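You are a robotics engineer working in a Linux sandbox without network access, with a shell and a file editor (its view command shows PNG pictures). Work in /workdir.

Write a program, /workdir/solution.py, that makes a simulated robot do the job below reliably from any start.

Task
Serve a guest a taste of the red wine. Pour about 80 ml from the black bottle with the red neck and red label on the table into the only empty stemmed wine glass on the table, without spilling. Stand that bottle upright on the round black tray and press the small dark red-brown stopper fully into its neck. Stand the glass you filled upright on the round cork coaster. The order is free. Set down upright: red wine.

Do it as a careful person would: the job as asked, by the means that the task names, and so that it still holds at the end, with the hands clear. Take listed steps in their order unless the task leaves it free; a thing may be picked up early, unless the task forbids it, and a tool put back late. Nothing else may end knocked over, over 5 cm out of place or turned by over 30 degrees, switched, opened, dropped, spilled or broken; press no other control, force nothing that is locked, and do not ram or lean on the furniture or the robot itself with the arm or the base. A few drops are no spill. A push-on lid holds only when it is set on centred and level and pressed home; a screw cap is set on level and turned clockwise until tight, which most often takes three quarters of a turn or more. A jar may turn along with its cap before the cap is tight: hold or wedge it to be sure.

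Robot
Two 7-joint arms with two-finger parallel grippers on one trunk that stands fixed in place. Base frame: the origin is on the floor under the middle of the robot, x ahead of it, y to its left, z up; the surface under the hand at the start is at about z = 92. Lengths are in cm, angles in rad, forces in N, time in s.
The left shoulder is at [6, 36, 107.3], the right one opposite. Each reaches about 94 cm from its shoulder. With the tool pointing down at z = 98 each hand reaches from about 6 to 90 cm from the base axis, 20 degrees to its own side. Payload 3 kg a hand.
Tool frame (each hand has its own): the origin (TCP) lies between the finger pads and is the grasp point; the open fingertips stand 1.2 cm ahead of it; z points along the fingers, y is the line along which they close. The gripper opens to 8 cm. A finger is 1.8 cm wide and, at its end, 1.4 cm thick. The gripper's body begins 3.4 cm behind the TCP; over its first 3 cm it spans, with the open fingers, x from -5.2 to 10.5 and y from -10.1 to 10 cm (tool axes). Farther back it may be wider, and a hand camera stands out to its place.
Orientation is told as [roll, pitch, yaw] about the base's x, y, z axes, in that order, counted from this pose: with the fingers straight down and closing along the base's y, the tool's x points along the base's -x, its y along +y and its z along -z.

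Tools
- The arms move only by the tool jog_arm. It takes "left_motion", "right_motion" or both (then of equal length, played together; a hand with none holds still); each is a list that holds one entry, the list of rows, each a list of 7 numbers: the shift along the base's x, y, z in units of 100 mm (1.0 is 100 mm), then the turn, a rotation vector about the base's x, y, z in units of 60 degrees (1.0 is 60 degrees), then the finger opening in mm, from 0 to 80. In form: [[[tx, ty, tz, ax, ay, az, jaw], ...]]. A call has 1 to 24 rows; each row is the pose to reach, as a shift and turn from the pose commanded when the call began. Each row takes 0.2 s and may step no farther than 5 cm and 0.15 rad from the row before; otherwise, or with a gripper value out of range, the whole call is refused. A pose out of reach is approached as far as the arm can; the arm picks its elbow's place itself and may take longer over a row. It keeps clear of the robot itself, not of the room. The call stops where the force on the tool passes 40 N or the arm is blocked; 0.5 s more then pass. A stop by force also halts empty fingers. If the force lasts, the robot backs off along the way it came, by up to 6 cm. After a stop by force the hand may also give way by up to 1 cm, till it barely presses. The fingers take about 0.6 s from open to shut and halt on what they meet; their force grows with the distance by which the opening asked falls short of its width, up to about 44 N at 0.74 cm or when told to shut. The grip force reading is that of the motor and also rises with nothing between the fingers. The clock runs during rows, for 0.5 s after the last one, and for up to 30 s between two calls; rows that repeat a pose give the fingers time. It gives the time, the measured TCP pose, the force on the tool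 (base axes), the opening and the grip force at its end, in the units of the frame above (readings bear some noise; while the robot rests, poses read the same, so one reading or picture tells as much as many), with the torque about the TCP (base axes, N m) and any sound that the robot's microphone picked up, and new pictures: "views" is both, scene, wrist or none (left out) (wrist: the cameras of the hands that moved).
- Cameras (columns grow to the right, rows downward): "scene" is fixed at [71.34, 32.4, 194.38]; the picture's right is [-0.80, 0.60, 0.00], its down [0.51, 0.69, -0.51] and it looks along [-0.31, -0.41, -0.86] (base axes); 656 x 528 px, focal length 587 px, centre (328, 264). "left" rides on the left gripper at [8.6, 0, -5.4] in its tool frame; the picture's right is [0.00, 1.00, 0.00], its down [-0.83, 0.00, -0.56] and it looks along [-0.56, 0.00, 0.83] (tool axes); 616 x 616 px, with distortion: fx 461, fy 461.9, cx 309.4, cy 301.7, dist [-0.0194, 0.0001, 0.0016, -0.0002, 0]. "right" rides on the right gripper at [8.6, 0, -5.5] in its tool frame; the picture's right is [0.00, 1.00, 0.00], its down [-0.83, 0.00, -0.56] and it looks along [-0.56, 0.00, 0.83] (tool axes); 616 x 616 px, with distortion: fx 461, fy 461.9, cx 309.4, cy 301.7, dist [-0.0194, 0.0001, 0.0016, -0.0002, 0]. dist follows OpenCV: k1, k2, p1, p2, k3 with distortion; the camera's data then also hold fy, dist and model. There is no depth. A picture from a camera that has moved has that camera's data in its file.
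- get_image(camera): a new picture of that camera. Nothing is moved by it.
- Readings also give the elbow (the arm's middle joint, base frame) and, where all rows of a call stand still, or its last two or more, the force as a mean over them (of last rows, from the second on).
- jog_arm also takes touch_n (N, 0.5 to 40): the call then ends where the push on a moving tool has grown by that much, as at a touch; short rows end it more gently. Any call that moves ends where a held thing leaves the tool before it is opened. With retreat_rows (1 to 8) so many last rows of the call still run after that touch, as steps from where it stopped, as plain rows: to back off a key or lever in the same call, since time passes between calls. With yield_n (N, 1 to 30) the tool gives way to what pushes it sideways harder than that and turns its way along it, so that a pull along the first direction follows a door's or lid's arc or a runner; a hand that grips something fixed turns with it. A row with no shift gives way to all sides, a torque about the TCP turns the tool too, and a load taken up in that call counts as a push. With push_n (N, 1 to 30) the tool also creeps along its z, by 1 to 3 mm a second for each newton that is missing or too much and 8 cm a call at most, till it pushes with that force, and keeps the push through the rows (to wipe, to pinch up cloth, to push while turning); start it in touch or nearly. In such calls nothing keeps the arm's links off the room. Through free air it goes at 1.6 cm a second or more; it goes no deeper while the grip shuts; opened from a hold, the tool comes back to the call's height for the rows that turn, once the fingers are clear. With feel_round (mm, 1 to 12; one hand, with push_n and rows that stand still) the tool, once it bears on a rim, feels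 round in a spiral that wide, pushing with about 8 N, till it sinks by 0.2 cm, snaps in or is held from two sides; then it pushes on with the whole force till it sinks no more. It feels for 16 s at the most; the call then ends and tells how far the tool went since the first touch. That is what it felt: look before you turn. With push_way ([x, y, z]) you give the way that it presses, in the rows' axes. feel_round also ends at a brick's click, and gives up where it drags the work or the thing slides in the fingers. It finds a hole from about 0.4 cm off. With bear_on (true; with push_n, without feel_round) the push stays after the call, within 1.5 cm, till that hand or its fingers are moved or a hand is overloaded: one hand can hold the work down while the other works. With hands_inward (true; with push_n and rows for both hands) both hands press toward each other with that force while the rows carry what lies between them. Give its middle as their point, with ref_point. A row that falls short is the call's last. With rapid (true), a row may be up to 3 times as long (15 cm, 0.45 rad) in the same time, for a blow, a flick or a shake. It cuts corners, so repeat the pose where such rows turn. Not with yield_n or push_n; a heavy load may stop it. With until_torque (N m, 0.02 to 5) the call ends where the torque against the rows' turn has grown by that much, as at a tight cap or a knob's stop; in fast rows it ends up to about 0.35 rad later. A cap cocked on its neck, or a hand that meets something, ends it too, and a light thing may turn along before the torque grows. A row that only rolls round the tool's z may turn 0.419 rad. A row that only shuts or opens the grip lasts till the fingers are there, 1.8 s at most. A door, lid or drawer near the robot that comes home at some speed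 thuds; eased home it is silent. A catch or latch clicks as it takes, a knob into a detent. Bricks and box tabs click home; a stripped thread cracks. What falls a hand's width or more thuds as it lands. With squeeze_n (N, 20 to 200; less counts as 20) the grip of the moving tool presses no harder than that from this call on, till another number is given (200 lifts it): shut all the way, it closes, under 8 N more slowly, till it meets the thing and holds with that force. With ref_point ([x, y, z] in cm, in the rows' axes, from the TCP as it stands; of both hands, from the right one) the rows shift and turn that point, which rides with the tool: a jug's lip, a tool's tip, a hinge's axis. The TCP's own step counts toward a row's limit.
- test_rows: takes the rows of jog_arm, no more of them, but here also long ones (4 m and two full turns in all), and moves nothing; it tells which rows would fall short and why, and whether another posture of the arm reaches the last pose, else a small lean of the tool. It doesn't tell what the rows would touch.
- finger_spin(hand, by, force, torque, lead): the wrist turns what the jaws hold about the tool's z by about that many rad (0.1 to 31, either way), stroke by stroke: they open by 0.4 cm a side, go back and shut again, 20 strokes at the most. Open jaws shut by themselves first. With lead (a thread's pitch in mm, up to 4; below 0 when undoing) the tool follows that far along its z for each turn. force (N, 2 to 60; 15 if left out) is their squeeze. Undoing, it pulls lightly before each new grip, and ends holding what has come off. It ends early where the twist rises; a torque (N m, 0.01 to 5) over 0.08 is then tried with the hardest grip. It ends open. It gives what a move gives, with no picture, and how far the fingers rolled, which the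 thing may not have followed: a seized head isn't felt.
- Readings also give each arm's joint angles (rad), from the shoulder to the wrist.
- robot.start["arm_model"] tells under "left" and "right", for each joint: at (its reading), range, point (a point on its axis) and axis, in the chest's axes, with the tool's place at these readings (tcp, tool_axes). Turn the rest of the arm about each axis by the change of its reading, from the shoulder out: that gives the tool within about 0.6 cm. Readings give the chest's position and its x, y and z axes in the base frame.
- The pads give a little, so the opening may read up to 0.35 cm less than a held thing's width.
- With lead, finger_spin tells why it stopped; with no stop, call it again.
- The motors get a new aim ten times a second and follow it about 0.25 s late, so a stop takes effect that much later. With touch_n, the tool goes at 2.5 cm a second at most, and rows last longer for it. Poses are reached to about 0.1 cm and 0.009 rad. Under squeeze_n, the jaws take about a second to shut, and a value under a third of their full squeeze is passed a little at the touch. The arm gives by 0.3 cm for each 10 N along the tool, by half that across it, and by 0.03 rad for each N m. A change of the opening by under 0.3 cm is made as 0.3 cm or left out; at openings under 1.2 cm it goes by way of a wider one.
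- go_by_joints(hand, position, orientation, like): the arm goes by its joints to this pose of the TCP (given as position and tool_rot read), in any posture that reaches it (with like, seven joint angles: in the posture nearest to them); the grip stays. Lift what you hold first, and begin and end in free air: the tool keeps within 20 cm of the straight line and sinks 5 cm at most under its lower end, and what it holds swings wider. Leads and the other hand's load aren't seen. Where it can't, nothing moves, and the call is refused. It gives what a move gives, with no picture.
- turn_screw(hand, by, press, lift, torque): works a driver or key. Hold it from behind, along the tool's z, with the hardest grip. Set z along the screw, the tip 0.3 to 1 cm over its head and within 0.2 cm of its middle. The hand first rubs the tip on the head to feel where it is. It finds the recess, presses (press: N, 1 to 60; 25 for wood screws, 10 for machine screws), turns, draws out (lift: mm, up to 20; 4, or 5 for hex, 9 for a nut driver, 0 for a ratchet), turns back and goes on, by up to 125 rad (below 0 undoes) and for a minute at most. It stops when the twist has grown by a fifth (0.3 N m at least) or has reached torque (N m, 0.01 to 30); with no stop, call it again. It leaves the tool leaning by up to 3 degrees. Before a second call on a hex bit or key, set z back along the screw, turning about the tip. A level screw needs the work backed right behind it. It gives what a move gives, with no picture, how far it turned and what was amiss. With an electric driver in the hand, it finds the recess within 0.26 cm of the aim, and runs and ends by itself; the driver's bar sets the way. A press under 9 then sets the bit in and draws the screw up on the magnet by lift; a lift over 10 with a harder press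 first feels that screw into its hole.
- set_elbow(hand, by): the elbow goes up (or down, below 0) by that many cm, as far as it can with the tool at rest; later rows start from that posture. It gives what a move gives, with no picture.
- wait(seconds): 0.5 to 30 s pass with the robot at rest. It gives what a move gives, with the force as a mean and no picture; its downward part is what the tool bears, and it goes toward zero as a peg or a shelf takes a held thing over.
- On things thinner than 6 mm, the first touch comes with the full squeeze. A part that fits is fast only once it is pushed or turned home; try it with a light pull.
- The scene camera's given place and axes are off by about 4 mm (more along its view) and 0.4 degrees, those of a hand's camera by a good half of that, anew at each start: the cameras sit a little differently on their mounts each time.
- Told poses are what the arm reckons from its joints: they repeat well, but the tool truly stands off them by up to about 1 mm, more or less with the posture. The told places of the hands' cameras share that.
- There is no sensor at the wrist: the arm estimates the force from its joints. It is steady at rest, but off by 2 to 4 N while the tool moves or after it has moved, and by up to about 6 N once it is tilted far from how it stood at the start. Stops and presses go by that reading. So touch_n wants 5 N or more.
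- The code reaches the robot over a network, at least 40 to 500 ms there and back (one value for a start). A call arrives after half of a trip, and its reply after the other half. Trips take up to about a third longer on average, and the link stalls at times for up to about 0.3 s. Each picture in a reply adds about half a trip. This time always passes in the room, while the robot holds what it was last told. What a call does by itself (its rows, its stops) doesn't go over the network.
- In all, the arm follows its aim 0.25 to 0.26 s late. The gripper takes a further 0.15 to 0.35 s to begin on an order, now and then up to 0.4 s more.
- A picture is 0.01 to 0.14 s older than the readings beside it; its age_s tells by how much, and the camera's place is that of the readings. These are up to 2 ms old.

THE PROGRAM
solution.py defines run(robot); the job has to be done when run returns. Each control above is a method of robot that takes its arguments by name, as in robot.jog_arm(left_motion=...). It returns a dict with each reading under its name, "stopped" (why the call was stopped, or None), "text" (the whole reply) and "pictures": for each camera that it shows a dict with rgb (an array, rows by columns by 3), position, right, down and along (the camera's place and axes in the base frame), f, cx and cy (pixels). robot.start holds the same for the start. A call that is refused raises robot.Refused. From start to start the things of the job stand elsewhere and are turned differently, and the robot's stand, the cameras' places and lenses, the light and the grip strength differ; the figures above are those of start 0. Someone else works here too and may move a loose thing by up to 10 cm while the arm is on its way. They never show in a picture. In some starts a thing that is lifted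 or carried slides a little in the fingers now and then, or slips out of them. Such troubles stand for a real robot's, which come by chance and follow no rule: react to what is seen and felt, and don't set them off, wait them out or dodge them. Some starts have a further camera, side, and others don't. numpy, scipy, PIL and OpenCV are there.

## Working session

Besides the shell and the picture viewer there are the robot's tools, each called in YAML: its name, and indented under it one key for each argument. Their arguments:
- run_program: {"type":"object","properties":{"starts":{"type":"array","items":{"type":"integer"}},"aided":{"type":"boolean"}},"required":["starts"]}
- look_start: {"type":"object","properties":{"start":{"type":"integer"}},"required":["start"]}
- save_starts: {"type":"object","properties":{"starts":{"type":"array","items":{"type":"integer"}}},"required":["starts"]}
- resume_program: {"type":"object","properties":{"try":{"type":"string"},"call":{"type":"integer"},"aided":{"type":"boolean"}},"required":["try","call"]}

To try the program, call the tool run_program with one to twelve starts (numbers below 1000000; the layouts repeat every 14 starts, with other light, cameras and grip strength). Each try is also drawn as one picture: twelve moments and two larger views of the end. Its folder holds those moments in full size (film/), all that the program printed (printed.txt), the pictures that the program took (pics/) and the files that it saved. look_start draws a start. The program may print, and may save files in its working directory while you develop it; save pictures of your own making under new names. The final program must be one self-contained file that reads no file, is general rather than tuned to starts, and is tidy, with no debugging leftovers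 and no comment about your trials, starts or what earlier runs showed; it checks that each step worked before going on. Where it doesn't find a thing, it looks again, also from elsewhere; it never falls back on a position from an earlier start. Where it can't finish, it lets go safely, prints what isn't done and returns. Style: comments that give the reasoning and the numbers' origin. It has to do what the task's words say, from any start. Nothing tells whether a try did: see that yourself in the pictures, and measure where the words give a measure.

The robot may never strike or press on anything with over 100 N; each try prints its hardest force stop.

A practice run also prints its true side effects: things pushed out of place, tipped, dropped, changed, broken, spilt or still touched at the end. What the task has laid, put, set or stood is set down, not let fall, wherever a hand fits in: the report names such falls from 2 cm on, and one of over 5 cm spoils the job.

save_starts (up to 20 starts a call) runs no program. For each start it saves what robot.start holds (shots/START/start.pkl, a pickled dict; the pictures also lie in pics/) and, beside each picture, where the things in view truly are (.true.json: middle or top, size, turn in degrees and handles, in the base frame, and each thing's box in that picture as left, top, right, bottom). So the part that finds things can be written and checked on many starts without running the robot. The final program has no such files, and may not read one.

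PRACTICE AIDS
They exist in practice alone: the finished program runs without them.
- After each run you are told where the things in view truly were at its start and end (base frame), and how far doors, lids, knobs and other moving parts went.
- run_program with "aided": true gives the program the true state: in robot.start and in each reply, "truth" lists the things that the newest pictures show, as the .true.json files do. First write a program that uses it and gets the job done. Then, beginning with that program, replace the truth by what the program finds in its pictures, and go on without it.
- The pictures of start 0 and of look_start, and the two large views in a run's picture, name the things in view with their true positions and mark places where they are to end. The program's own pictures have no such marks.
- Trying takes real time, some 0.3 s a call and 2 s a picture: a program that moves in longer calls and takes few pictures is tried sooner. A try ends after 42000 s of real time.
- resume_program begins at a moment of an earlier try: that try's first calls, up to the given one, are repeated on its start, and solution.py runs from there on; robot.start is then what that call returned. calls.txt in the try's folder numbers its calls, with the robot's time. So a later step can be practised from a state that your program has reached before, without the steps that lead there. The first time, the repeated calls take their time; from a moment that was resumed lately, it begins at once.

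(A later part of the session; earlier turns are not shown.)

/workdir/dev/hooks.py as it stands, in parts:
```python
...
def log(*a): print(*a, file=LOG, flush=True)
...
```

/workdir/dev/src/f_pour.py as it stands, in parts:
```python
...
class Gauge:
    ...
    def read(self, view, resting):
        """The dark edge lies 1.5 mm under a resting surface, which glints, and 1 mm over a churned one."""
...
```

run_program:
  starts: [0,1,4,5,7,9,10,12]
  aided: true

```text
start 0: the program ran to its end; ended at 339 s after 203 calls; force stops 0; side effects: none; picture: runs/020_start0/film.png
truly, at the start (base frame, cm): red wine bottle middle [71.6, -8.0, 108.6], turned -160.0 degrees; white wine glass middle [73.3, 3.6, 102.6], turned -91.0 degrees; round tray middle [50.3, 2.2, 93.2], turned -88.0 degrees; coaster middle [27.5, -27.7, 92.3], turned 16.0 degrees
truly, at the end (base frame, cm): red wine bottle middle [49.2, -3.7, 109.0], turned -147.0 degrees; white wine glass middle [51.5, 9.8, 103.0], turned -96.0 degrees; round tray middle [50.3, 2.2, 93.2], turned -88.0 degrees; coaster middle [27.5, -27.7, 92.3], turned 16.0 degrees; red wine glass middle [86.0, -9.2, 102.8], turned -90.0 degrees
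Trouble: test.
Trouble: no hand can get at the fallen stopper.
Trouble: no hand can get at the fallen stopper.
Trouble: no hand can get at the fallen stopper.
Trouble: no hand can get at the fallen stopper.
Trouble: no hand can get at the fallen stopper.
Trouble: no hand can get at the fallen stopper.
Not done: pouring 80 ml (the glass holds 0 ml).
Not done: pressing the stopper in.
Not done: standing the glass on the coaster.

start 1: the program ran to its end; ended at 396 s after 233 calls; force stops 0; side effects: red stopper was dropped, not set down; picture: runs/020_start1/film.png
truly, at the start (base frame, cm): red wine bottle middle [69.3, -14.4, 108.6], turned 117.0 degrees; white wine glass middle [75.7, 21.6, 102.6], turned 25.0 degrees; round tray middle [53.2, 8.0, 93.2], turned -90.0 degrees; coaster middle [32.8, -33.7, 92.3], turned 66.0 degrees; red wine stopper middle [32.0, 12.0, 93.7], turned -90.0 degrees
truly, at the end (base frame, cm): red wine bottle middle [52.6, 2.0, 109.0], turned 144.0 degrees; white wine glass middle [54.0, 15.9, 103.0], turned 13.0 degrees; round tray middle [53.2, 8.0, 93.2], turned -90.0 degrees; coaster middle [32.8, -33.7, 92.3], turned 66.0 degrees; red wine glass middle [86.0, -9.2, 102.8], turned -90.0 degrees
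Trouble: test.
Trouble: the stopper isn't to be seen under the hand.
Trouble: test.
Trouble: no hand can bring the stopper to its place.
Trouble: no hand can bring the stopper to its place.
Trouble: no hand can bring the stopper to its place.
Trouble: no hand can bring the stopper to its place.
Trouble: no hand can bring the stopper to its place.
Not done: pouring 80 ml (the glass holds 0 ml).
Not done: pressing the stopper in.
Not done: standing the glass on the coaster.

start 4: the program ran to its end; ended at 624 s after 362 calls; force stops 0; side effects: red bottle tipped; spilled 212 ml or g; spilled 30 ml, which were soaked up; something was spilt; picture: runs/020_start4/film.png
truly, at the start (base frame, cm): red wine bottle middle [75.7, -30.0, 108.6], turned 93.0 degrees; white wine glass middle [66.1, -11.9, 102.6], turned -97.0 degrees; round tray middle [52.1, 13.6, 93.2], turned -7.0 degrees; coaster middle [32.8, -25.3, 92.3], turned 139.0 degrees
truly, at the end (base frame, cm): red wine bottle middle [71.6, -8.4, 95.8], turned 86.0 degrees; white wine glass middle [54.8, 22.3, 103.0], turned -52.0 degrees; round tray middle [51.8, 13.9, 93.2], turned -7.0 degrees; coaster middle [32.8, -25.3, 92.3], turned 139.0 degrees
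Trouble: test.
Trouble: test.
Trouble: no hand can bring the stopper to its place.
Trouble: the left arm finds no way to [ 78.  -7. 138.].
Trouble: the bottle keeps moving.
Trouble: the left camera can't be brought over the bottle.
Trouble: the bottle keeps moving.
Trouble: the bottle keeps moving.
Trouble: the left camera can't be brought over the bottle.
Not done: pouring 80 ml (the glass holds 0 ml).
Not done: standing the bottle on the tray.
Not done: pressing the stopper in.
Not done: standing the glass on the coaster.

start 5: the program ran to its end; ended at 351 s after 204 calls; force stops 0; side effects: red stopper on the floor; picture: runs/020_start5/film.png
truly, at the start (base frame, cm): red wine bottle middle [86.4, -24.0, 108.6], turned 18.0 degrees; white wine glass middle [76.3, 19.1, 102.6], turned -9.0 degrees; round tray middle [53.3, 13.0, 93.2], turned -90.0 degrees; coaster middle [29.8, 5.0, 92.3], turned -130.0 degrees
truly, at the end (base frame, cm): red wine bottle middle [52.4, 6.9, 109.0], turned 67.0 degrees; white wine glass middle [53.6, 20.5, 103.0], turned -13.0 degrees; round tray middle [53.3, 13.0, 93.2], turned -90.0 degrees; coaster middle [29.8, 5.0, 92.3], turned -130.0 degrees; red wine glass middle [86.0, -4.2, 102.8], turned -90.0 degrees
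Trouble: test.
Trouble: the stopper isn't to be seen under the hand.
Trouble: the stopper isn't to be seen under the hand.
Trouble: the stopper wasn't found.
Trouble: the stopper wasn't found.
Trouble: the stopper wasn't found.
Trouble: the stopper wasn't found.
Not done: pouring 80 ml (the glass holds 0 ml).
Not done: pressing the stopper in.
Not done: standing the glass on the coaster.

start 7: the program ran to its end; ended at 573 s after 326 calls; force stops 0; side effects: red stopper was dropped, not set down; picture: runs/020_start7/film.png
truly, at the start (base frame, cm): red wine bottle middle [86.1, -34.3, 108.6], turned -3.0 degrees; white wine glass middle [63.9, -18.6, 102.6], turned -98.0 degrees; round tray middle [61.6, 7.7, 93.2], turned -92.0 degrees; coaster middle [37.1, -27.6, 92.3], turned -89.0 degrees
truly, at the end (base frame, cm): red wine bottle middle [60.8, 1.7, 109.0], turned 47.0 degrees; white wine glass middle [64.2, 14.7, 103.0], turned -44.0 degrees; round tray middle [63.2, 6.7, 93.2], turned -92.0 degrees; coaster middle [37.1, -27.6, 92.3], turned -89.0 degrees
Trouble: test.
Trouble: the left jaws shut to 0.0 cm, not to 3.1 cm.
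Trouble: the stopper isn't to be seen under the hand.
Trouble: the left jaws shut to 0.0 cm, not to 3.1 cm.
Trouble: the stopper isn't to be seen under the hand.
Trouble: the left hand lost its hold.
Trouble: the left hand lost its hold.
Trouble: no hand can bring the stopper to its place.
Trouble: no hand can bring the stopper to its place.
Not done: pouring 80 ml (the glass holds 0 ml).
Not done: pressing the stopper in.
Not done: standing the glass on the coaster.

start 9: the program ran to its end; ended at 538 s after 279 calls; force stops 0; side effects: white glass tipped; picture: runs/020_start9/film.png
truly, at the start (base frame, cm): red wine bottle middle [85.0, -11.7, 108.6], turned 113.0 degrees; white wine glass middle [77.7, 14.5, 102.6], turned -5.0 degrees; round tray middle [55.3, 20.0, 93.2], turned 94.0 degrees; coaster middle [30.2, 4.6, 92.3], turned -132.0 degrees
truly, at the end (base frame, cm): red wine bottle middle [55.2, 15.1, 109.0], turned 127.0 degrees; white wine glass middle [67.8, 29.8, 96.3], turned 102.0 degrees; round tray middle [55.3, 20.0, 93.2], turned 94.0 degrees; coaster middle [30.2, 4.6, 92.3], turned -132.0 degrees
Trouble: test.
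Trouble: the stopper isn't to be seen under the hand.
Trouble: the glass wasn't found.
Trouble: no hand can bring the stopper to its place.
Trouble: the glass wasn't found.
Trouble: the glass wasn't found.
Trouble: the glass wasn't found.
Trouble: the glass wasn't found.
Trouble: the glass wasn't found.
Trouble: the glass wasn't found.
Trouble: the glass wasn't found.
Trouble: the glass wasn't found.
Not done: pouring 80 ml (the glass holds 0 ml).
Not done: pressing the stopper in.
Not done: standing the glass on the coaster.

start 10: the program ran to its end; ended at 312 s after 153 calls; force stops 0; side effects: white glass tipped; white glass was dropped, not set down; picture: runs/020_start10/film.png
truly, at the start (base frame, cm): red wine bottle middle [75.0, -1.8, 108.6], turned -163.0 degrees; white wine glass middle [74.5, 10.6, 102.6], turned 169.0 degrees; round tray middle [53.2, 8.0, 93.2], turned -90.0 degrees; coaster middle [25.9, -10.0, 92.3], turned 151.0 degrees; jar lid middle [51.2, 43.3, 98.1], turned -96.0 degrees; dark chocolate middle [52.1, -24.9, 93.3], turned 109.0 degrees; aroma jar middle [51.2, 43.3, 95.2], turned -96.0 degrees
truly, at the end (base frame, cm): red wine bottle middle [52.6, 2.1, 109.0], turned -154.0 degrees; white wine glass middle [81.0, 11.3, 96.2], turned -74.0 degrees; round tray middle [53.2, 8.0, 93.2], turned -90.0 degrees; coaster middle [25.9, -10.0, 92.3], turned 151.0 degrees
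Trouble: the bottle slid 3.0 cm through the fingers.
Trouble: the left hand lost its hold.
Trouble: the glass isn't to be seen under the hand.
Trouble: no hand can bring the glass to its place.
Trouble: the left camera can't be brought over the glass.
Trouble: the left camera can't be brought over the glass.
Trouble: the left camera can't be brought over the glass.
Not done: pouring 80 ml (the glass holds 0 ml).
Not done: pressing the stopper in.
Not done: standing the glass on the coaster.

start 12: the program ran to its end; ended at 332 s after 206 calls; force stops 0; side effects: none; picture: runs/020_start12/film.png
truly, at the start (base frame, cm): red wine bottle middle [55.4, -7.1, 108.6], turned 81.0 degrees; white wine glass middle [74.4, 17.9, 102.6], turned 101.0 degrees; round tray middle [51.1, 14.4, 93.2], turned -87.0 degrees; coaster middle [28.1, -17.6, 92.3], turned -154.0 degrees; dark chocolate middle [52.1, -19.9, 93.3], turned 109.0 degrees; dark chocolate middle [50.9, -22.9, 93.3], turned -157.0 degrees; dark chocolate middle [55.1, -21.1, 93.3], turned 23.0 degrees; small dish middle [53.0, -22.0, 93.0], turned -90.0 degrees
truly, at the end (base frame, cm): red wine bottle middle [51.0, 8.5, 109.0], turned 94.0 degrees; white wine glass middle [51.3, 22.0, 103.0], turned 98.0 degrees; round tray middle [51.1, 14.4, 93.2], turned -87.0 degrees; coaster middle [28.1, -17.6, 92.3], turned -154.0 degrees
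Trouble: test.
Trouble: no hand can bring the stopper to its place.
Trouble: no hand can bring the stopper to its place.
Trouble: no hand can bring the stopper to its place.
Trouble: no hand can bring the stopper to its place.
Trouble: no hand can bring the stopper to its place.
Trouble: no hand can bring the stopper to its place.
Not done: pouring 80 ml (the glass holds 0 ml).
Not done: pressing the stopper in.
Not done: standing the glass on the coaster.
```

```bash
cd /workdir/runs; grep -n -B12 -A14 'TROUBLE the left hand lost' 020_start10/log.txt | cut -c1-260
```

```text
57- 130.1 swing2 l ok [ 66.98  13.33 138.    -5.39  60.   180.  ] q[ 0.3  0.1  0.1  1.4 -0.2  1.2 -2.8] like[ 0.4  0.1  0.   1.4 -0.2  1.2 -2.8]
58- 131.9 jog_ l [ 74.47  10.46 137.95] q[ 0.4  0.5  0.1  0.8 -0.2  1.4 -2.8] F[1. 0. 2.] w8.0    
59-   v021 glass [74.6  10.56 92.  ] score 0.039  err [ 0.1  -0.04  0.  ] 0.0
60- 136.1 jog_ l [ 74.61  10.56 126.59] q[ 0.3  0.3  0.1  1.4 -0.2  1.  -2.8] F[-0.  1.  3.] w8.0    
61-   v022 glass [74.48 10.5  92.  ] score 0.023  err [-0.02 -0.1   0.  ] 0.0
62- 140.1 jog_ l [ 74.49  10.57 116.98] q[ 0.3  0.3  0.1  1.6 -0.2  0.7 -2.7] F[ 3. -0.  3.] w8.0    
63-   v023 glass [74.43 10.55 92.  ] score 0.024  err [-0.07 -0.05  0.  ] 0.0
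64- 145.3 jog_ l [ 74.48  10.55 112.44] q[ 0.3  0.3  0.1  1.7 -0.3  0.6 -2.7] F[0. 0. 3.] w8.0 {'touch_n': 7}   
65- 147.1 jog_ l [ 74.48  10.54 112.48] q[ 0.3  0.3  0.1  1.7 -0.3  0.6 -2.7] F[0. 0. 2.] w7.43 {'squeeze_n': 25}   
66- 149.3 jog_ l [ 74.38  10.54 116.99] q[ 0.3  0.3  0.1  1.6 -0.2  0.7 -2.7] F[-0.  1. -0.] w7.43    
67-   v024 sag [-0.24] score 0.355 
68- 151.7 jog_ l [ 68.    14.03 116.95] q[ 0.2  0.   0.1  2.  -0.1  0.6 -2.9] F[ 1. -0.  3.] w6.83  stopped in row 5 (left hand): the held thing left the tool; the commanded pose is now the measured one clock: 151.7 left_position: [68.0, 14.03, 116.95] left_to
69:TROUBLE the left hand lost its hold
70-STEP let_go 153.0 wall 04:10:10
71- 154.2 jog_ r [ 24.78 -71.32 138.03] q[-1.  -0.7 -0.1  2.1 -0.1  1.2 -3.1] F[0. 0. 0.] w7.96    
72- 156.0 jog_ l [ 68.    14.03 116.93] q[ 0.2  0.   0.1  2.  -0.1  0.6 -2.9] F[0. 0. 3.] w8.0    
73- 158.4 jog_ l [ 68.    14.01 137.96] q[ 0.3  0.1  0.1  1.3 -0.1  1.2 -3. ] F[0. 1. 2.] w8.0    
74-STEP serve 158.4 wall 04:10:20
75- 161.5 swing2 l ok [ 68.    14.03 138.    -4.5   60.   180.  ] q[ 0.3  0.1  0.1  1.3 -0.2  1.2 -2.8] like[ 0.4  0.1  0.   1.3 -0.2  1.2 -2.8]
76-   v025 glass [63.44  4.9  92.4 ] score 0.012 NOT FOUND err [-17.56  -6.4    2.3 ] 88.0
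77-TROUBLE the glass isn't to be seen under the hand
78-STEP let_go 162.8 wall 04:10:32
79- 164.9 jog_ r [ 24.78 -71.32 138.03] q[-1.  -0.7 -0.1  2.1 -0.1  1.2 -3.1] F[-0.  1.  1.] w7.96    
80- 166.1 jog_ l [ 67.98  14.04 137.99] q[ 0.3  0.1  0.1  1.3 -0.2  1.2 -2.8] F[-1.  1.  2.] w8.0    
81-STEP survey 166.1 wall 04:10:37
82- 169.1 swing2 l ok [ 42.14  28.6  140.     0.    70.   180.  ] q[ 0.2 -0.7  0.   1.9 -0.1  1.5 -2.9] like[ 0.2 -0.7  0.   1.9 -0.1  1.5 -2.9]
83- 172.9 swing2 r ok [ 42.14 -17.4  140.     0.    70.   180.  ] q[ 0.5 -0.5  0.1  1.8 -0.2  1.5 -2.6] like[ 0.5 -0.5  0.1  1.8 -0.1  1.5 -2.6]
```

View /workdir/runs/020_start10/film.png

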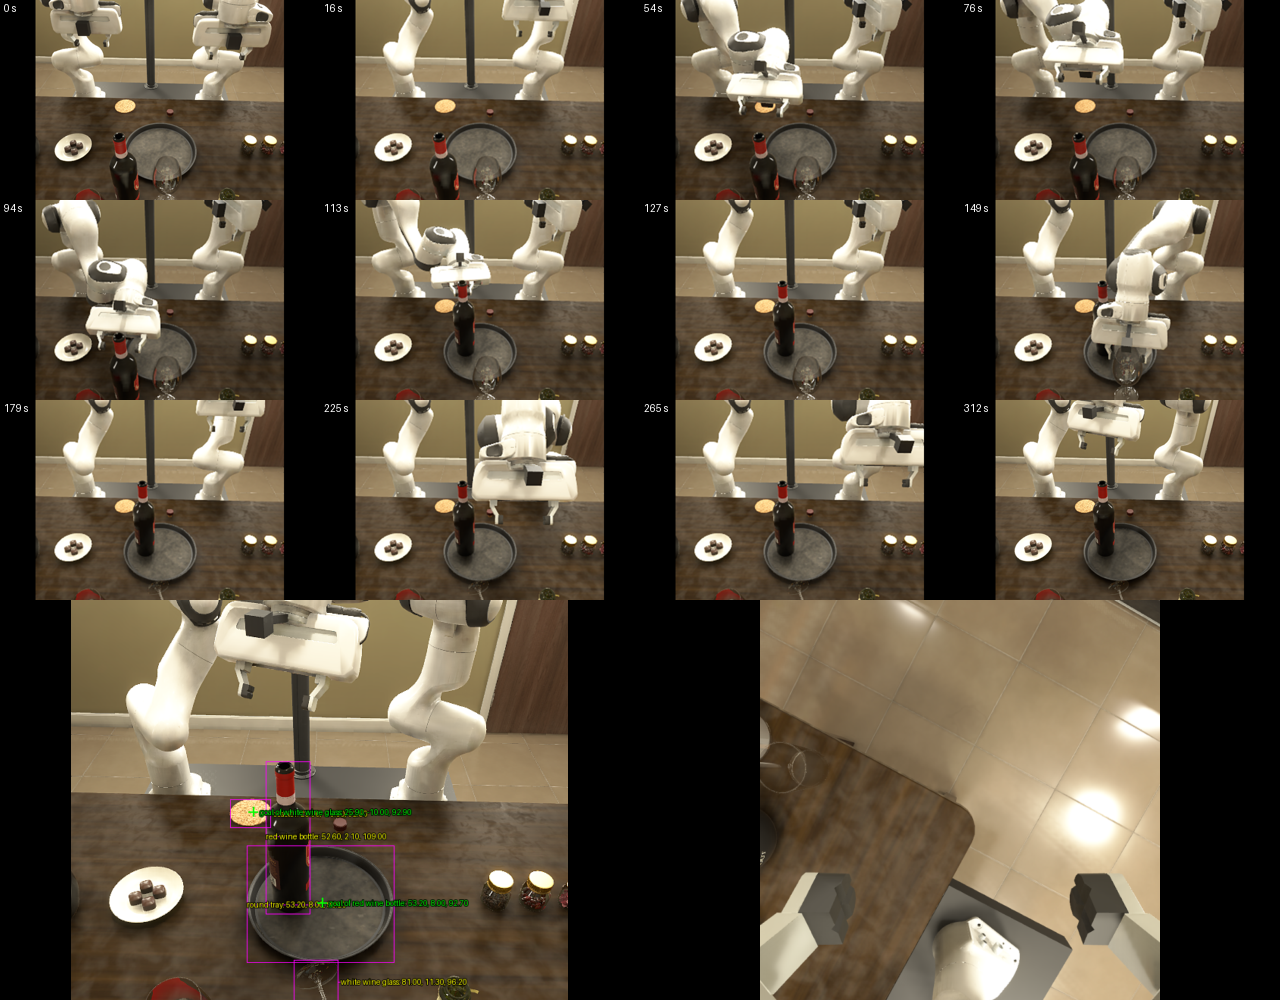

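```bash
cd /workdir/runs; ls -d 01[2-9]_* 020_* | tr '\n' ' '; echo; cat > /workdir/dev/t53.py <<'E'
import glob,re
for d in sorted(glob.glob('/workdir/runs/01[4-9]_*')+glob.glob('/workdir/runs/02*')):
    try: L=open(d+'/log.txt').read().split('\n')
    except: continue
    out=[];grips=0;last=None
    for i,l in enumerate(L):
        m=re.match(r'\s*([\d.]+) (jog_|wait) ([lr]) \[\s*([-\d.]+)\s+([-\d.]+)\s+([-\d.]+)\s*\].* w([\d.]+)',l)
        if m:
            t,p,w=float(m[1]),[float(m[k]) for k in (4,5,6)],float(m[7])
            if 'squeeze_n' in l and w>1:
                last=(t,p,w); name='glass' if w>7 and p[2]>110 else 'body' if w>7 else 'neck' if p[2]>110 else 'stop'; out.append(name[0])
        if l.startswith('TROUBLE') and ('lost' in l or 'slid' in l) and last:
            out[-1]=f"[{name} {'out' if 'lost' in l else 'slid'} dt{t-last[0]:.1f} dz{p[2]-last[1][2]:.1f} dxy{((p[0]-last[1][0])**2+(p[1]-last[1][1])**2)**.5:.0f}]"
    print(d.split('/')[-1],' '.join(out))
E
python3 /workdir/dev/t53.py
```

```text
012_start0 012_start1 012_start11 012_start4 012_start7 012_start9 013_start0 013_start1 013_start11 013_start4 013_start7 013_start9 014_start7 015_start7 016_start0 016_start10 016_start11 016_start12 016_start13 016_start2 016_start3 016_start5 016_start6 016_start7 016_start8 016_start9 017_start0 017_start1 017_start10 017_start11 017_start13 017_start2 017_start3 017_start4 017_start5 017_start6 017_start7 017_start9 018_start14 018_start15 018_start16 018_start17 018_start19 018_start20 018_start21 018_start22 018_start23 018_start25 018_start26 018_start4 019_start0 019_start1 019_start11 019_start12 019_start2 019_start3 019_start7 019_start9 020_start0 020_start1 020_start10 020_start12 020_start4 020_start5 020_start7 020_start9 
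016_start0 n g b s
016_start10 n g b s
016_start11 
016_start12 g n b s
016_start13 g n
016_start2 g n b s
016_start3 g
016_start5 g n b s
016_start6 g n b s
016_start7 g n b s
016_start8 g n b s
016_start9 g n b s
017_start0 n [glass out dt1.7 dz4.5 dxy0] [glass out dt1.9 dz4.4 dxy0] g b [stop out dt4.1 dz15.6 dxy0] s g
017_start1 g n b s g
017_start10 n g b s g
017_start11 g n b s g
017_start13 g n b s g
017_start2 g n b s g
017_start3 g n b s g
017_start4 g n b
017_start5 g n b s g
017_start6 g n b s g
017_start7 g n b s g
017_start9 g n b s g n
018_start14 [neck slid dt2.2 dz4.8 dxy0] n [glass out dt2.0 dz4.4 dxy0] g b [stop out dt4.2 dz8.4 dxy0]
018_start15 g n b s g n
018_start16 g n b s g n
018_start17 g n b s g n
018_start19 g n b s g n
018_start20 g n b s g n
018_start21 g n b [stop out dt1.4 dz3.3 dxy0] [stop out dt2.0 dz4.5 dxy0] [stop out dt1.6 dz4.0 dxy0] [stop out dt7.5 dz37.1 dxy3] s g n
018_start22 g n b s g [neck slid dt1.5 dz2.0 dxy0] g [neck slid dt1.8 dz2.2 dxy0] [neck slid dt1.6 dz2.4 dxy0]
018_start23 g n b s g n g
018_start25 g n b s g [neck slid dt1.6 dz2.0 dxy0] n
018_start26 g n b s g [neck slid dt1.6 dz2.1 dxy0] n
018_start4 g n b [stop out dt2.2 dz4.4 dxy0] s g n
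019_start0 n g b g
019_start1 g n b s g n
019_start11 g n b g
019_start12 g n b s g n
019_start2 g n b s g n
019_start3 g n b s g n
019_start7 g n b s g n
019_start9 g n b g
020_start0 n g s
020_start1 g n s s
020_start10 [neck slid dt2.2 dz4.4 dxy0] n [glass out dt4.6 dz4.5 dxy7]
020_start12 g n s
020_start4 g n s s
020_start5 g n s
020_start7 g n s [stop out dt1.2 dz2.5 dxy0] [stop out dt22.9 dz32.7 dxy18]
020_start9 g n s
```

```bash
cd /workdir/runs; for n in 0 1 12; do echo "=== $n"; grep -A60 -m1 KNOCKED 020_start$n/log.txt | grep -E 'rest|TROUBLE|KNOCK|stopper|STEP' | cut -c1-200 | head -14; done; echo; echo === 1 second; grep -n -E 'rest|TROUBLE|KNOCK|squeeze' 020_start1/log.txt | cut -c1-200
```

```text
=== 0
KNOCKED
STEP let_go 166.7 wall 04:11:09
   v029 rest [ 40.94   5.91  92.4   90.   120.  ] score 0.702  true [32. 12. 92.  0.]
STEP let_go 175.6 wall 04:11:27
STEP survey 178.0 wall 04:11:31
   v034 stopper [41.41  4.92 92.4 ] score 0.039 NOT FOUND err [ 9.41 -7.08  0.4 ] 0.0
   v035 stopper [40.96  6.9  92.4 ] score 0.153  err [ 8.96 -5.1   0.4 ] 0.0
   v036 rest [ 40.99   5.87  92.4   90.   120.  ] score 0.704  true [32. 12. 92.  0.]
STEP let_go 201.5 wall 04:12:39
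STEP survey 208.1 wall 04:12:42
   v041 stopper [41.54  5.52 92.4 ] score 0.035 NOT FOUND err [ 9.54 -6.48  0.4 ] 0.0
   v042 stopper [40.98  6.89 92.4 ] score 0.150  err [ 8.98 -5.11  0.4 ] 0.0
   v043 rest [ 40.99   5.89  92.4   90.   120.  ] score 0.698  true [32. 12. 92.  0.]
STEP let_go 228.5 wall 04:13:39
=== 1
KNOCKED
STEP let_go 149.9 wall 04:12:05
   v028 rest [ 36.51   7.31  92.    90.   100.  ] score 0.259 NOT FOUND true [32. 12. 92.  0.]
   v029 stopper [36.17  6.72 92.  ] score 0.189  err [ 4.17 -5.28  0.  ] 0.0
   v030 stopper [36.2   6.52 92.  ] score 0.201  err [ 4.2  -5.48  0.  ] 0.0
   v031 stopper [35.94  6.4  92.  ] score 0.137  err [ 3.94 -5.6   0.  ] 0.0
   v032 stopper [35.1   6.51 92.  ] score 0.028 NOT FOUND err [ 3.1  -5.49  0.  ] 0.0
STEP let_go 176.9 wall 04:13:07
STEP survey 182.6 wall 04:13:18
   v037 stopper [36.98  6.59 92.  ] score 0.070  err [ 4.98 -5.41  0.  ] 0.0
   v038 rest [36.56  7.33 92.   90.   90.  ] score 0.259 NOT FOUND true [32. 12. 92.  0.]
   v039 stopper [36.22  6.54 92.  ] score 0.193  err [ 4.22 -5.46  0.  ] 0.0
   v040 stopper [36.    6.34 92.  ] score 0.147  err [ 4.   -5.66  0.  ] 0.0
   v041 stopper [35.49  6.49 92.  ] score 0.059  err [ 3.49 -5.51  0.  ] 0.0
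=== 12
KNOCKED
STEP let_go 154.7 wall 04:12:23
   v029 rest [ 43.95   6.91  92.4   90.   110.  ] score 0.258 NOT FOUND true [32. 17. 92.  0.]
STEP let_go 163.7 wall 04:12:42
STEP survey 166.6 wall 04:12:47
   v034 stopper [44.84  5.22 92.4 ] score 0.025 NOT FOUND err [ 12.84 -11.78   0.4 ] 0.0
   v035 stopper [44.11  7.11 92.4 ] score 0.129  err [12.11 -9.89  0.4 ] 0.0
   v036 rest [ 44.19   6.51  92.4  180.     0.  ] score 0.222 NOT FOUND true [32. 17. 92.  0.]
STEP let_go 193.0 wall 04:13:49
STEP survey 195.2 wall 04:13:53
   v041 stopper [44.92  5.33 92.4 ] score 0.025 NOT FOUND err [ 12.92 -11.67   0.4 ] 0.0
   v042 stopper [44.26  6.92 92.4 ] score 0.127  err [ 12.26 -10.08   0.4 ] 0.0
STEP stopper 216.0 wall 04:14:43
   v043 rest [ 44.19   6.4   92.4  180.     0.  ] score 0.234 NOT FOUND true [32. 17. 92.  0.]

=== 1 second
21:  53.3 jog_ l [ 75.71  21.41 112.53] q[ 0.2  0.2 -0.   1.9 -1.2  0.5 -1.6] F[ 3. -3.  0.] w7.41 {'squeeze_n': 25}   
43:  92.2 jog_ r [ 69.26 -14.32 121.46] q[ 0.4 -0.   0.   2.  -1.8  0.6 -1.2] F[-1. -0. -1.] w2.96 {'squeeze_n': 200}   
60:   v024 rest [32.01 11.75 92.    0.    0.  ] score 0.618  true [32. 12. 92.  0.]
68: 139.5 jog_ l [32.   12.05 94.79] q[ 0.7 -0.4  0.1  2.8  0.   0.7  0.2] F[ 2. -0.  2.] w3.17 {'squeeze_n': 200}   
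74:KNOCKED
80:   v028 rest [ 36.51   7.31  92.    90.   100.  ] score 0.259 NOT FOUND true [32. 12. 92.  0.]
106:   v038 rest [36.56  7.33 92.   90.   90.  ] score 0.259 NOT FOUND true [32. 12. 92.  0.]
116: 234.6 jog_ l [35.46  6.44 94.83] q[ 0.7 -0.1  0.1  2.6  0.2  0.9  0.7] F[ 2. -1.  2.] w2.91 {'squeeze_n': 200}   
122:KNOCKED
129:   v043 rest [ 43.21   2.95  92.4   90.   110.  ] score 0.248 NOT FOUND true [32. 12. 92.  0.]
132:TROUBLE no hand can bring the stopper to its place
151:   v051 rest [ 43.32   2.51  92.4  180.     0.  ] score 0.265 NOT FOUND true [ 43.6   2.4  92.4 180. ]
152:TROUBLE no hand can bring the stopper to its place
171:   v058 rest [ 43.32   2.49  92.4  180.     0.  ] score 0.246 NOT FOUND true [ 43.6   2.4  92.4 180. ]
172:TROUBLE no hand can bring the stopper to its place
191:   v065 rest [ 43.36   2.55  92.4  180.     0.  ] score 0.240 NOT FOUND true [ 43.6   2.4  92.4 180. ]
192:TROUBLE no hand can bring the stopper to its place
211:   v072 rest [ 43.3    2.52  92.4  180.     0.  ] score 0.246 NOT FOUND true [ 43.6   2.4  92.4 180. ]
212:TROUBLE no hand can bring the stopper to its place
```

```bash
cd /workdir/runs; for n in 4 5 7 9; do echo "=== $n"; grep -n -E 'rest|TROUBLE|KNOCK|squeeze| stopper \[' 020_start$n/log.txt | cut -c1-170 | head -48; done
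```

```text
=== 4
10:   v006 stopper [31.87 12.04 92.  ] score 0.296 
22:  67.9 jog_ r [ 66.14 -11.92 112.51] q[ 0.4  0.  -0.   2.  -0.3  0.6 -2.7] F[ 1. -1.  1.] w7.35 {'squeeze_n': 25}   
45: 116.6 jog_ r [ 75.66 -29.94 121.42] q[ 0.3  0.2  0.   1.7 -1.4  1.2 -1.3] F[-1. -1.  1.] w2.97 {'squeeze_n': 200}   
62:   v024 rest [32.24 12.06 92.    0.    0.  ] score 0.747  true [32. 12. 92.  0.]
64:   v025 stopper [31.88 12.06 92.  ] score 0.439  err [-0.12  0.06  0.  ] 0.0
66:   v026 stopper [32.02 12.02 92.  ] score 0.338  err [0.02 0.02 0.  ] 0.0
68:   v027 stopper [32.01 12.   92.  ] score 0.278  err [ 0.01 -0.    0.  ] 0.0
70: 169.5 jog_ l [32.08 11.96 94.83] q[ 0.7 -0.4  0.1  2.8  0.1  0.7  0.5] F[-2.  0. -1.] w3.15 {'squeeze_n': 200}   
76:KNOCKED
82:   v028 rest [ 28.26  14.16  92.    67.   130.  ] score 0.651  true [32. 12. 92.  0.]
85:   v029 rest [28.26 14.16 92.    0.    0.  ] score 0.000 NOT FOUND true [28.6 13.4 90.7 67. ]
87:   v029 rest [28.26 14.16 92.    0.    0.  ] score 0.000 NOT FOUND true [28.6 13.4 90.7 67. ]
89:   v030 stopper [27.91 14.33 92.  ] score 0.140  err [-0.69  0.93  1.3 ] 67.0
91:   v031 stopper [27.75 14.36 92.  ] score 0.158  err [-0.85  0.96  1.3 ] 67.0
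93:   v032 stopper [27.58 14.13 92.  ] score 0.091  err [-1.02  0.73  1.3 ] 67.0
95:   v033 stopper [27.16 14.55 92.  ] score 0.091  err [-1.44  1.15  1.3 ] 67.0
97:   v034 stopper [27.69 14.25 92.  ] score 0.089  err [-0.91  0.85  1.3 ] 67.0
99: 231.0 jog_ l [27.7  14.25 94.81] q[ 0.7 -0.5  0.   2.9  0.1  0.9  0.2] F[-2. -0.  2.] w3.04 {'squeeze_n': 200}   
105:KNOCKED
111:   v035 rest [ 42.95  13.19  92.4   90.   100.  ] score 0.226 NOT FOUND true [28.6 13.4 90.7 67. ]
124:   v040 stopper [43.17 12.77 92.4 ] score 0.035 NOT FOUND err [14.57 -0.63  1.7 ] 67.0
126:   v041 stopper [42.94 13.24 92.4 ] score 0.134  err [14.34 -0.16  1.7 ] 67.0
145:TROUBLE the left arm finds no way to [ 78.  -7. 138.]
158:   v052 stopper [43.3  12.46 92.4 ] score 0.050  err [14.7  -0.94  1.7 ] 67.0
195:TROUBLE the bottle keeps moving
208:   v068 stopper [43.45 12.27 92.4 ] score 0.044  err [14.85 -1.13  1.7 ] 67.0
210:TROUBLE the left camera can't be brought over the bottle
223:   v073 stopper [43.17 12.71 92.4 ] score 0.035 NOT FOUND err [14.57 -0.69  1.7 ] 67.0
225:   v074 stopper [42.85 13.24 92.4 ] score 0.102  err [14.25 -0.16  1.7 ] 67.0
246:TROUBLE the bottle keeps moving
260:   v089 stopper [43.45 12.27 92.4 ] score 0.060  err [14.85 -1.13  1.7 ] 67.0
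285:TROUBLE the bottle keeps moving
300:TROUBLE the left camera can't be brought over the bottle
=== 5
10:   v006 stopper [32.07 17.17 92.  ] score 0.159 
22:  54.6 jog_ l [ 76.28  19.04 112.53] q[ 0.2  0.3  0.   1.7 -0.2  0.6 -2.7] F[-0. -0.  1.] w7.53 {'squeeze_n': 25}   
48:  97.6 jog_ r [ 86.39 -24.08 121.44] q[ 0.3  0.5 -0.1  1.3 -1.4  0.9 -1.4] F[-2.  3.  0.] w2.98 {'squeeze_n': 200}   
65:   v024 rest [31.74 17.02 92.    0.    0.  ] score 0.688  true [32. 17. 92.  0.]
67:   v025 stopper [31.65 16.82 92.  ] score 0.360  err [-0.35 -0.18  0.  ] 0.0
69:   v026 stopper [31.92 16.92 92.  ] score 0.342  err [-0.08 -0.08  0.  ] 0.0
71:   v027 stopper [31.99 16.96 92.  ] score 0.258  err [-0.01 -0.04  0.  ] 0.0
73: 151.3 jog_ l [32.03 16.95 94.78] q[ 0.6 -0.4  0.1  2.8  0.1  0.9  0.2] F[-2.  3.  1.] w3.19 {'squeeze_n': 200}   
79:KNOCKED
85:   v028 rest [38.49 19.07 92.    0.    0.  ] score 0.000 NOT FOUND true [32. 17. 92.  0.]
89:   v029 stopper [24.62  5.2  92.  ] score 0.000 NOT FOUND err [ -7.38 -11.8    0.  ] 0.0
103:   v034 stopper [45.09  8.64 92.4 ] score 0.007 NOT FOUND err [13.09 -8.36  0.4 ] 0.0
105:   v035 stopper [49.63  7.66 92.4 ] score 0.005 NOT FOUND err [17.63 -9.34  0.4 ] 0.0
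106:   v035 rest [53.19 64.03 92.   67.   40.  ] score 0.450  true [32. 17. 92.  0.]
110:   v036 rest [ 50.66  63.65  92.    90.   150.  ] score 0.077 NOT FOUND true [32. 17. 92.  0.]
112:   v037 stopper [50.35 62.83 92.  ] score 0.016 NOT FOUND err [18.35 45.83  0.  ] 0.0
125:   v042 stopper [54.72 53.69 92.  ] score 0.000 NOT FOUND err [22.72 36.69  0.  ] 0.0
127:   v043 stopper [49.26 64.76 92.  ] score 0.026 NOT FOUND err [17.26 47.76  0.  ] 0.0
128:   v043 rest [ 88.1   84.34  92.    90.   210.  ] score 0.434 NOT FOUND true [32. 17. 92.  0.]
129:   v043 stopper [ 52.37 -19.96  92.  ] score 0.020 NOT FOUND err [ 20.37 -36.96   0.  ] 0.0
130:TROUBLE the stopper wasn't found
143:   v048 stopper [51.28 54.61 92.  ] score 0.030 NOT FOUND err [19.28 37.61  0.  ] 0.0
145:   v049 stopper [49.49 64.75 92.  ] score 0.030 NOT FOUND err [17.49 47.75  0.  ] 0.0
146:   v049 rest [ 86.51  84.33  92.    67.   200.  ] score 0.434 NOT FOUND true [32. 17. 92.  0.]
147:   v049 stopper [51.25 54.63 92.  ] score 0.031 NOT FOUND err [19.25 37.63  0.  ] 0.0
148:TROUBLE the stopper wasn't found
161:   v054 stopper [51.78 54.76 92.  ] score 0.029 NOT FOUND err [19.78 37.76  0.  ] 0.0
163:   v055 stopper [48.75 57.63 92.  ] score 0.027 NOT FOUND err [16.75 40.63  0.  ] 0.0
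164:   v055 rest [ 87.65  84.32  92.    67.   190.  ] score 0.403 NOT FOUND true [32. 17. 92.  0.]
165:   v055 stopper [51.77 54.75 92.  ] score 0.029 NOT FOUND err [19.77 37.75  0.  ] 0.0
166:TROUBLE the stopper wasn't found
179:   v060 stopper [52.9  55.03 92.  ] score 0.000 NOT FOUND err [20.9  38.03  0.  ] 0.0
181:   v061 stopper [49.28 64.8  92.  ] score 0.030 NOT FOUND err [17.28 47.8   0.  ] 0.0
182:   v061 rest [ 86.12  55.38  92.    90.   240.  ] score 0.226 NOT FOUND true [32. 17. 92.  0.]
183:   v061 stopper [ 52.79 -19.99  92.  ] score 0.020 NOT FOUND err [ 20.79 -36.99   0.  ] 0.0
184:TROUBLE the stopper wasn't found
=== 7
10:   v006 stopper [31.82  7.06 92.  ] score 0.301 
22:  59.8 jog_ l [ 63.7  -18.74 112.48] q[ 0.7  0.4  0.1  1.6 -0.1  0.3 -3.1] F[ 2. -3. -0.] w7.38 {'squeeze_n': 25}   
48: 103.2 jog_ r [ 86.09 -34.29 121.53] q[ 0.2  0.5 -0.   1.4 -1.5  0.9 -1.4] F[-1.  4.  1.] w2.94 {'squeeze_n': 200}   
65:   v024 rest [31.96  6.99 92.    0.    0.  ] score 0.698  true [32.  7. 92.  0.]
67:   v025 stopper [31.84  7.   92.  ] score 0.385  err [-0.16  0.    0.  ] 0.0
69:   v026 stopper [31.98  6.99 92.  ] score 0.286  err [-0.02 -0.01  0.  ] 0.0
71:   v027 stopper [31.99  6.93 92.  ] score 0.205  err [-0.01 -0.07  0.  ] 0.0
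73: 153.2 jog_ l [31.96  6.88 94.76] q[ 0.8 -0.3  0.1  2.7  0.   0.7  0.2] F[ 2. -1.  0.] w3.14 {'squeeze_n': 200}   
79:KNOCKED
85:   v028 rest [ 46.32  14.8   92.   180.     0.  ] score 0.265 NOT FOUND true [32.  7. 92.  0.]
87:   v029 stopper [45.72 14.14 92.  ] score 0.200  err [13.72  7.14  0.  ] 0.0
89:   v030 stopper [45.97 14.6  92.  ] score 0.205  err [-0.43  0.1   0.  ] 180.0
91:   v031 stopper [45.72 14.75 92.  ] score 0.147  err [-0.68  0.25  0.  ] 180.0
93:   v032 stopper [45.23 15.03 92.  ] score 0.047  err [-1.17  0.53  0.  ] 180.0
95:   v033 stopper [45.22 15.06 92.  ] score 0.047  err [-1.18  0.56  0.  ] 180.0
97: 197.6 jog_ l [45.2  15.02 94.73] q[ 0.5 -0.1 -0.   2.6 -0.   0.7 -0. ] F[ 2. -1.  0.] w0.0 {'squeeze_n': 200}   
112:   v038 stopper [47.41 14.28 92.  ] score 0.027 NOT FOUND err [ 1.01 -0.22  0.  ] 180.0
114:   v039 stopper [46.98 14.45 92.  ] score 0.131  err [ 0.58 -0.05  0.  ] 180.0
120:   v041 rest [ 46.89  14.73  92.    90.   110.  ] score 0.298 NOT FOUND true [ 46.4  14.5  92.  180. ]
122:   v042 stopper [46.73 14.07 92.  ] score 0.066  err [-0.57  0.27  0.  ] 180.0
124:   v043 stopper [46.73 14.03 92.  ] score 0.118  err [-0.57  0.23  0.  ] 180.0
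126:   v044 stopper [45.72 14.53 92.  ] score 0.025 NOT FOUND err [-1.58  0.73  0.  ] 180.0
140:   v049 stopper [47.53 13.81 92.  ] score 0.034 NOT FOUND err [0.23 0.01 0.  ] 180.0
142:   v050 stopper [47.03 14.47 92.  ] score 0.126  err [-0.27  0.67  0.  ] 180.0
146:   v051 rest [ 46.9   14.64  92.    90.   110.  ] score 0.307 NOT FOUND true [ 47.3  13.8  92.  180. ]
148:   v052 stopper [46.8  13.99 92.  ] score 0.167  err [-0.5   0.19  0.  ] 180.0
150:   v053 stopper [46.6  14.06 92.  ] score 0.133  err [-0.7   0.26  0.  ] 180.0
152:   v054 stopper [46.13 14.33 92.  ] score 0.046  err [-1.17  0.53  0.  ] 180.0
154:   v055 stopper [46.01 14.34 92.  ] score 0.041  err [-1.29  0.54  0.  ] 180.0
156: 315.1 jog_ l [45.96 14.44 94.76] q[ 0.5 -0.1  0.   2.5  0.   0.7  0. ] F[ 1.  1. -0.] w0.0 {'squeeze_n': 200}   
158:TROUBLE the left jaws shut to 0.0 cm, not to 3.1 cm
172:   v060 stopper [48.54 13.96 92.  ] score 0.023 NOT FOUND err [1.24 0.16 0.  ] 180.0
174:   v061 stopper [47.86 14.27 92.  ] score 0.136  err [0.56 0.47 0.  ] 180.0
179:   v062 rest [ 47.89  14.41  92.    90.   110.  ] score 0.275 NOT FOUND true [ 47.3  13.8  92.  180. ]
181:   v063 stopper [47.66 13.79 92.  ] score 0.087  err [ 0.36 -0.01  0.  ] 180.0
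183:   v064 stopper [47.43 13.85 92.  ] score 0.118  err [0.13 0.05 0.  ] 180.0
185:   v065 stopper [46.63 14.26 92.  ] score 0.026 NOT FOUND err [-0.67  0.46  0.  ] 180.0
186:TROUBLE the stopper isn't to be seen under the hand
200:   v070 stopper [48.48 13.94 92.  ] score 0.035 NOT FOUND err [1.18 0.14 0.  ] 180.0
202:   v071 stopper [47.99 14.27 92.  ] score 0.136  err [0.69 0.47 0.  ] 180.0
210:   v073 rest [ 47.84  14.4   92.    90.   110.  ] score 0.321 NOT FOUND true [ 47.3  13.8  92.  180. ]
212:   v074 stopper [47.77 13.65 92.  ] score 0.155  err [ 0.47 -0.15  0.  ] 180.0
214:   v075 stopper [47.66 13.88 92.  ] score 0.145  err [0.36 0.08 0.  ] 180.0
216:   v076 stopper [47.32 13.92 92.  ] score 0.058  err [0.02 0.12 0.  ] 180.0
218:   v077 stopper [47.24 13.93 92.  ] score 0.058  err [-0.06  0.13  0.  ] 180.0
220: 441.5 jog_ l [47.24 14.   94.78] q[0.4 0.  0.  2.3 0.  0.9 0. ] F[ 0.  0. -0.] w2.86 {'squeeze_n': 200}   
222:TROUBLE the left hand lost its hold
229:   v078 rest [ 48.42  14.59  92.    90.   110.  ] score 0.248 NOT FOUND true [ 47.3  13.8  92.  180. ]
=== 9
10:   v006 stopper [32.23 21.89 92.  ] score 0.110 
21:  58.1 jog_ l [ 77.58  14.47 112.5 ] q[ 0.3  0.3 -0.   1.8 -0.6  0.3 -2.4] F[ 1. -0.  0.] w7.38 {'squeeze_n': 25}   
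45: 109.9 jog_ r [ 84.96 -11.74 121.52] q[0.2 0.5 0.  1.4 1.5 0.5 1.4] F[0. 2. 0.] w2.98 {'squeeze_n': 200}   
62:   v024 rest [31.97 22.24 92.    0.    0.  ] score 0.851  true [32. 22. 92.  0.]
64:   v025 stopper [31.72 22.06 92.  ] score 0.361  err [-0.28  0.06  0.  ] 0.0
66:   v026 stopper [31.94 22.04 92.  ] score 0.343  err [-0.06  0.04  0.  ] 0.0
68:   v027 stopper [32.   22.03 92.  ] score 0.276  err [0.   0.03 0.  ] 0.0
70: 174.5 jog_ l [32.05 21.99 94.83] q[ 0.5 -0.5  0.   2.9  0.   0.9 -0. ] F[-1.  0.  0.] w3.18 {'squeeze_n': 200}   
76:KNOCKED
82:   v028 rest [ 64.47   9.12  92.    67.   120.  ] score 0.391 NOT FOUND true [32. 22. 92.  0.]
84:   v029 stopper [54.11 12.32 92.4 ] score 0.034 NOT FOUND err [  4.11 -10.78   0.4 ] 90.0
97:   v034 stopper [51.03 24.13 92.4 ] score 0.062  err [1.03 1.03 0.4 ] 90.0
102:TROUBLE the glass wasn't found
115:   v040 stopper [50.73 23.18 92.4 ] score 0.033 NOT FOUND err [0.73 0.08 0.4 ] 90.0
117:   v041 stopper [50.14 24.53 92.4 ] score 0.110  err [0.14 1.43 0.4 ] 90.0
123:   v043 rest [50.42 23.93 92.4  90.   60.  ] score 0.303 NOT FOUND true [50.  23.1 92.  90. ]
136:   v048 stopper [51.31 23.76 92.4 ] score 0.029 NOT FOUND err [1.31 0.66 0.4 ] 90.0
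138:   v049 stopper [50.14 24.55 92.4 ] score 0.109  err [0.14 1.45 0.4 ] 90.0
143:TROUBLE the glass wasn't found
156:   v055 stopper [50.79 23.34 92.4 ] score 0.030 NOT FOUND err [0.79 0.24 0.4 ] 90.0
158:   v056 stopper [50.07 24.53 92.4 ] score 0.105  err [0.07 1.43 0.4 ] 90.0
163:TROUBLE the glass wasn't found
176:   v062 stopper [51.07 22.93 92.4 ] score 0.038 NOT FOUND err [ 1.07 -0.17  0.4 ] 90.0
178:   v063 stopper [50.09 24.5  92.4 ] score 0.103  err [0.09 1.4  0.4 ] 90.0
183:TROUBLE the glass wasn't found
200:TROUBLE the glass wasn't found
217:TROUBLE the glass wasn't found
236:TROUBLE the glass wasn't found
253:TROUBLE the glass wasn't found
270:TROUBLE the glass wasn't found
```

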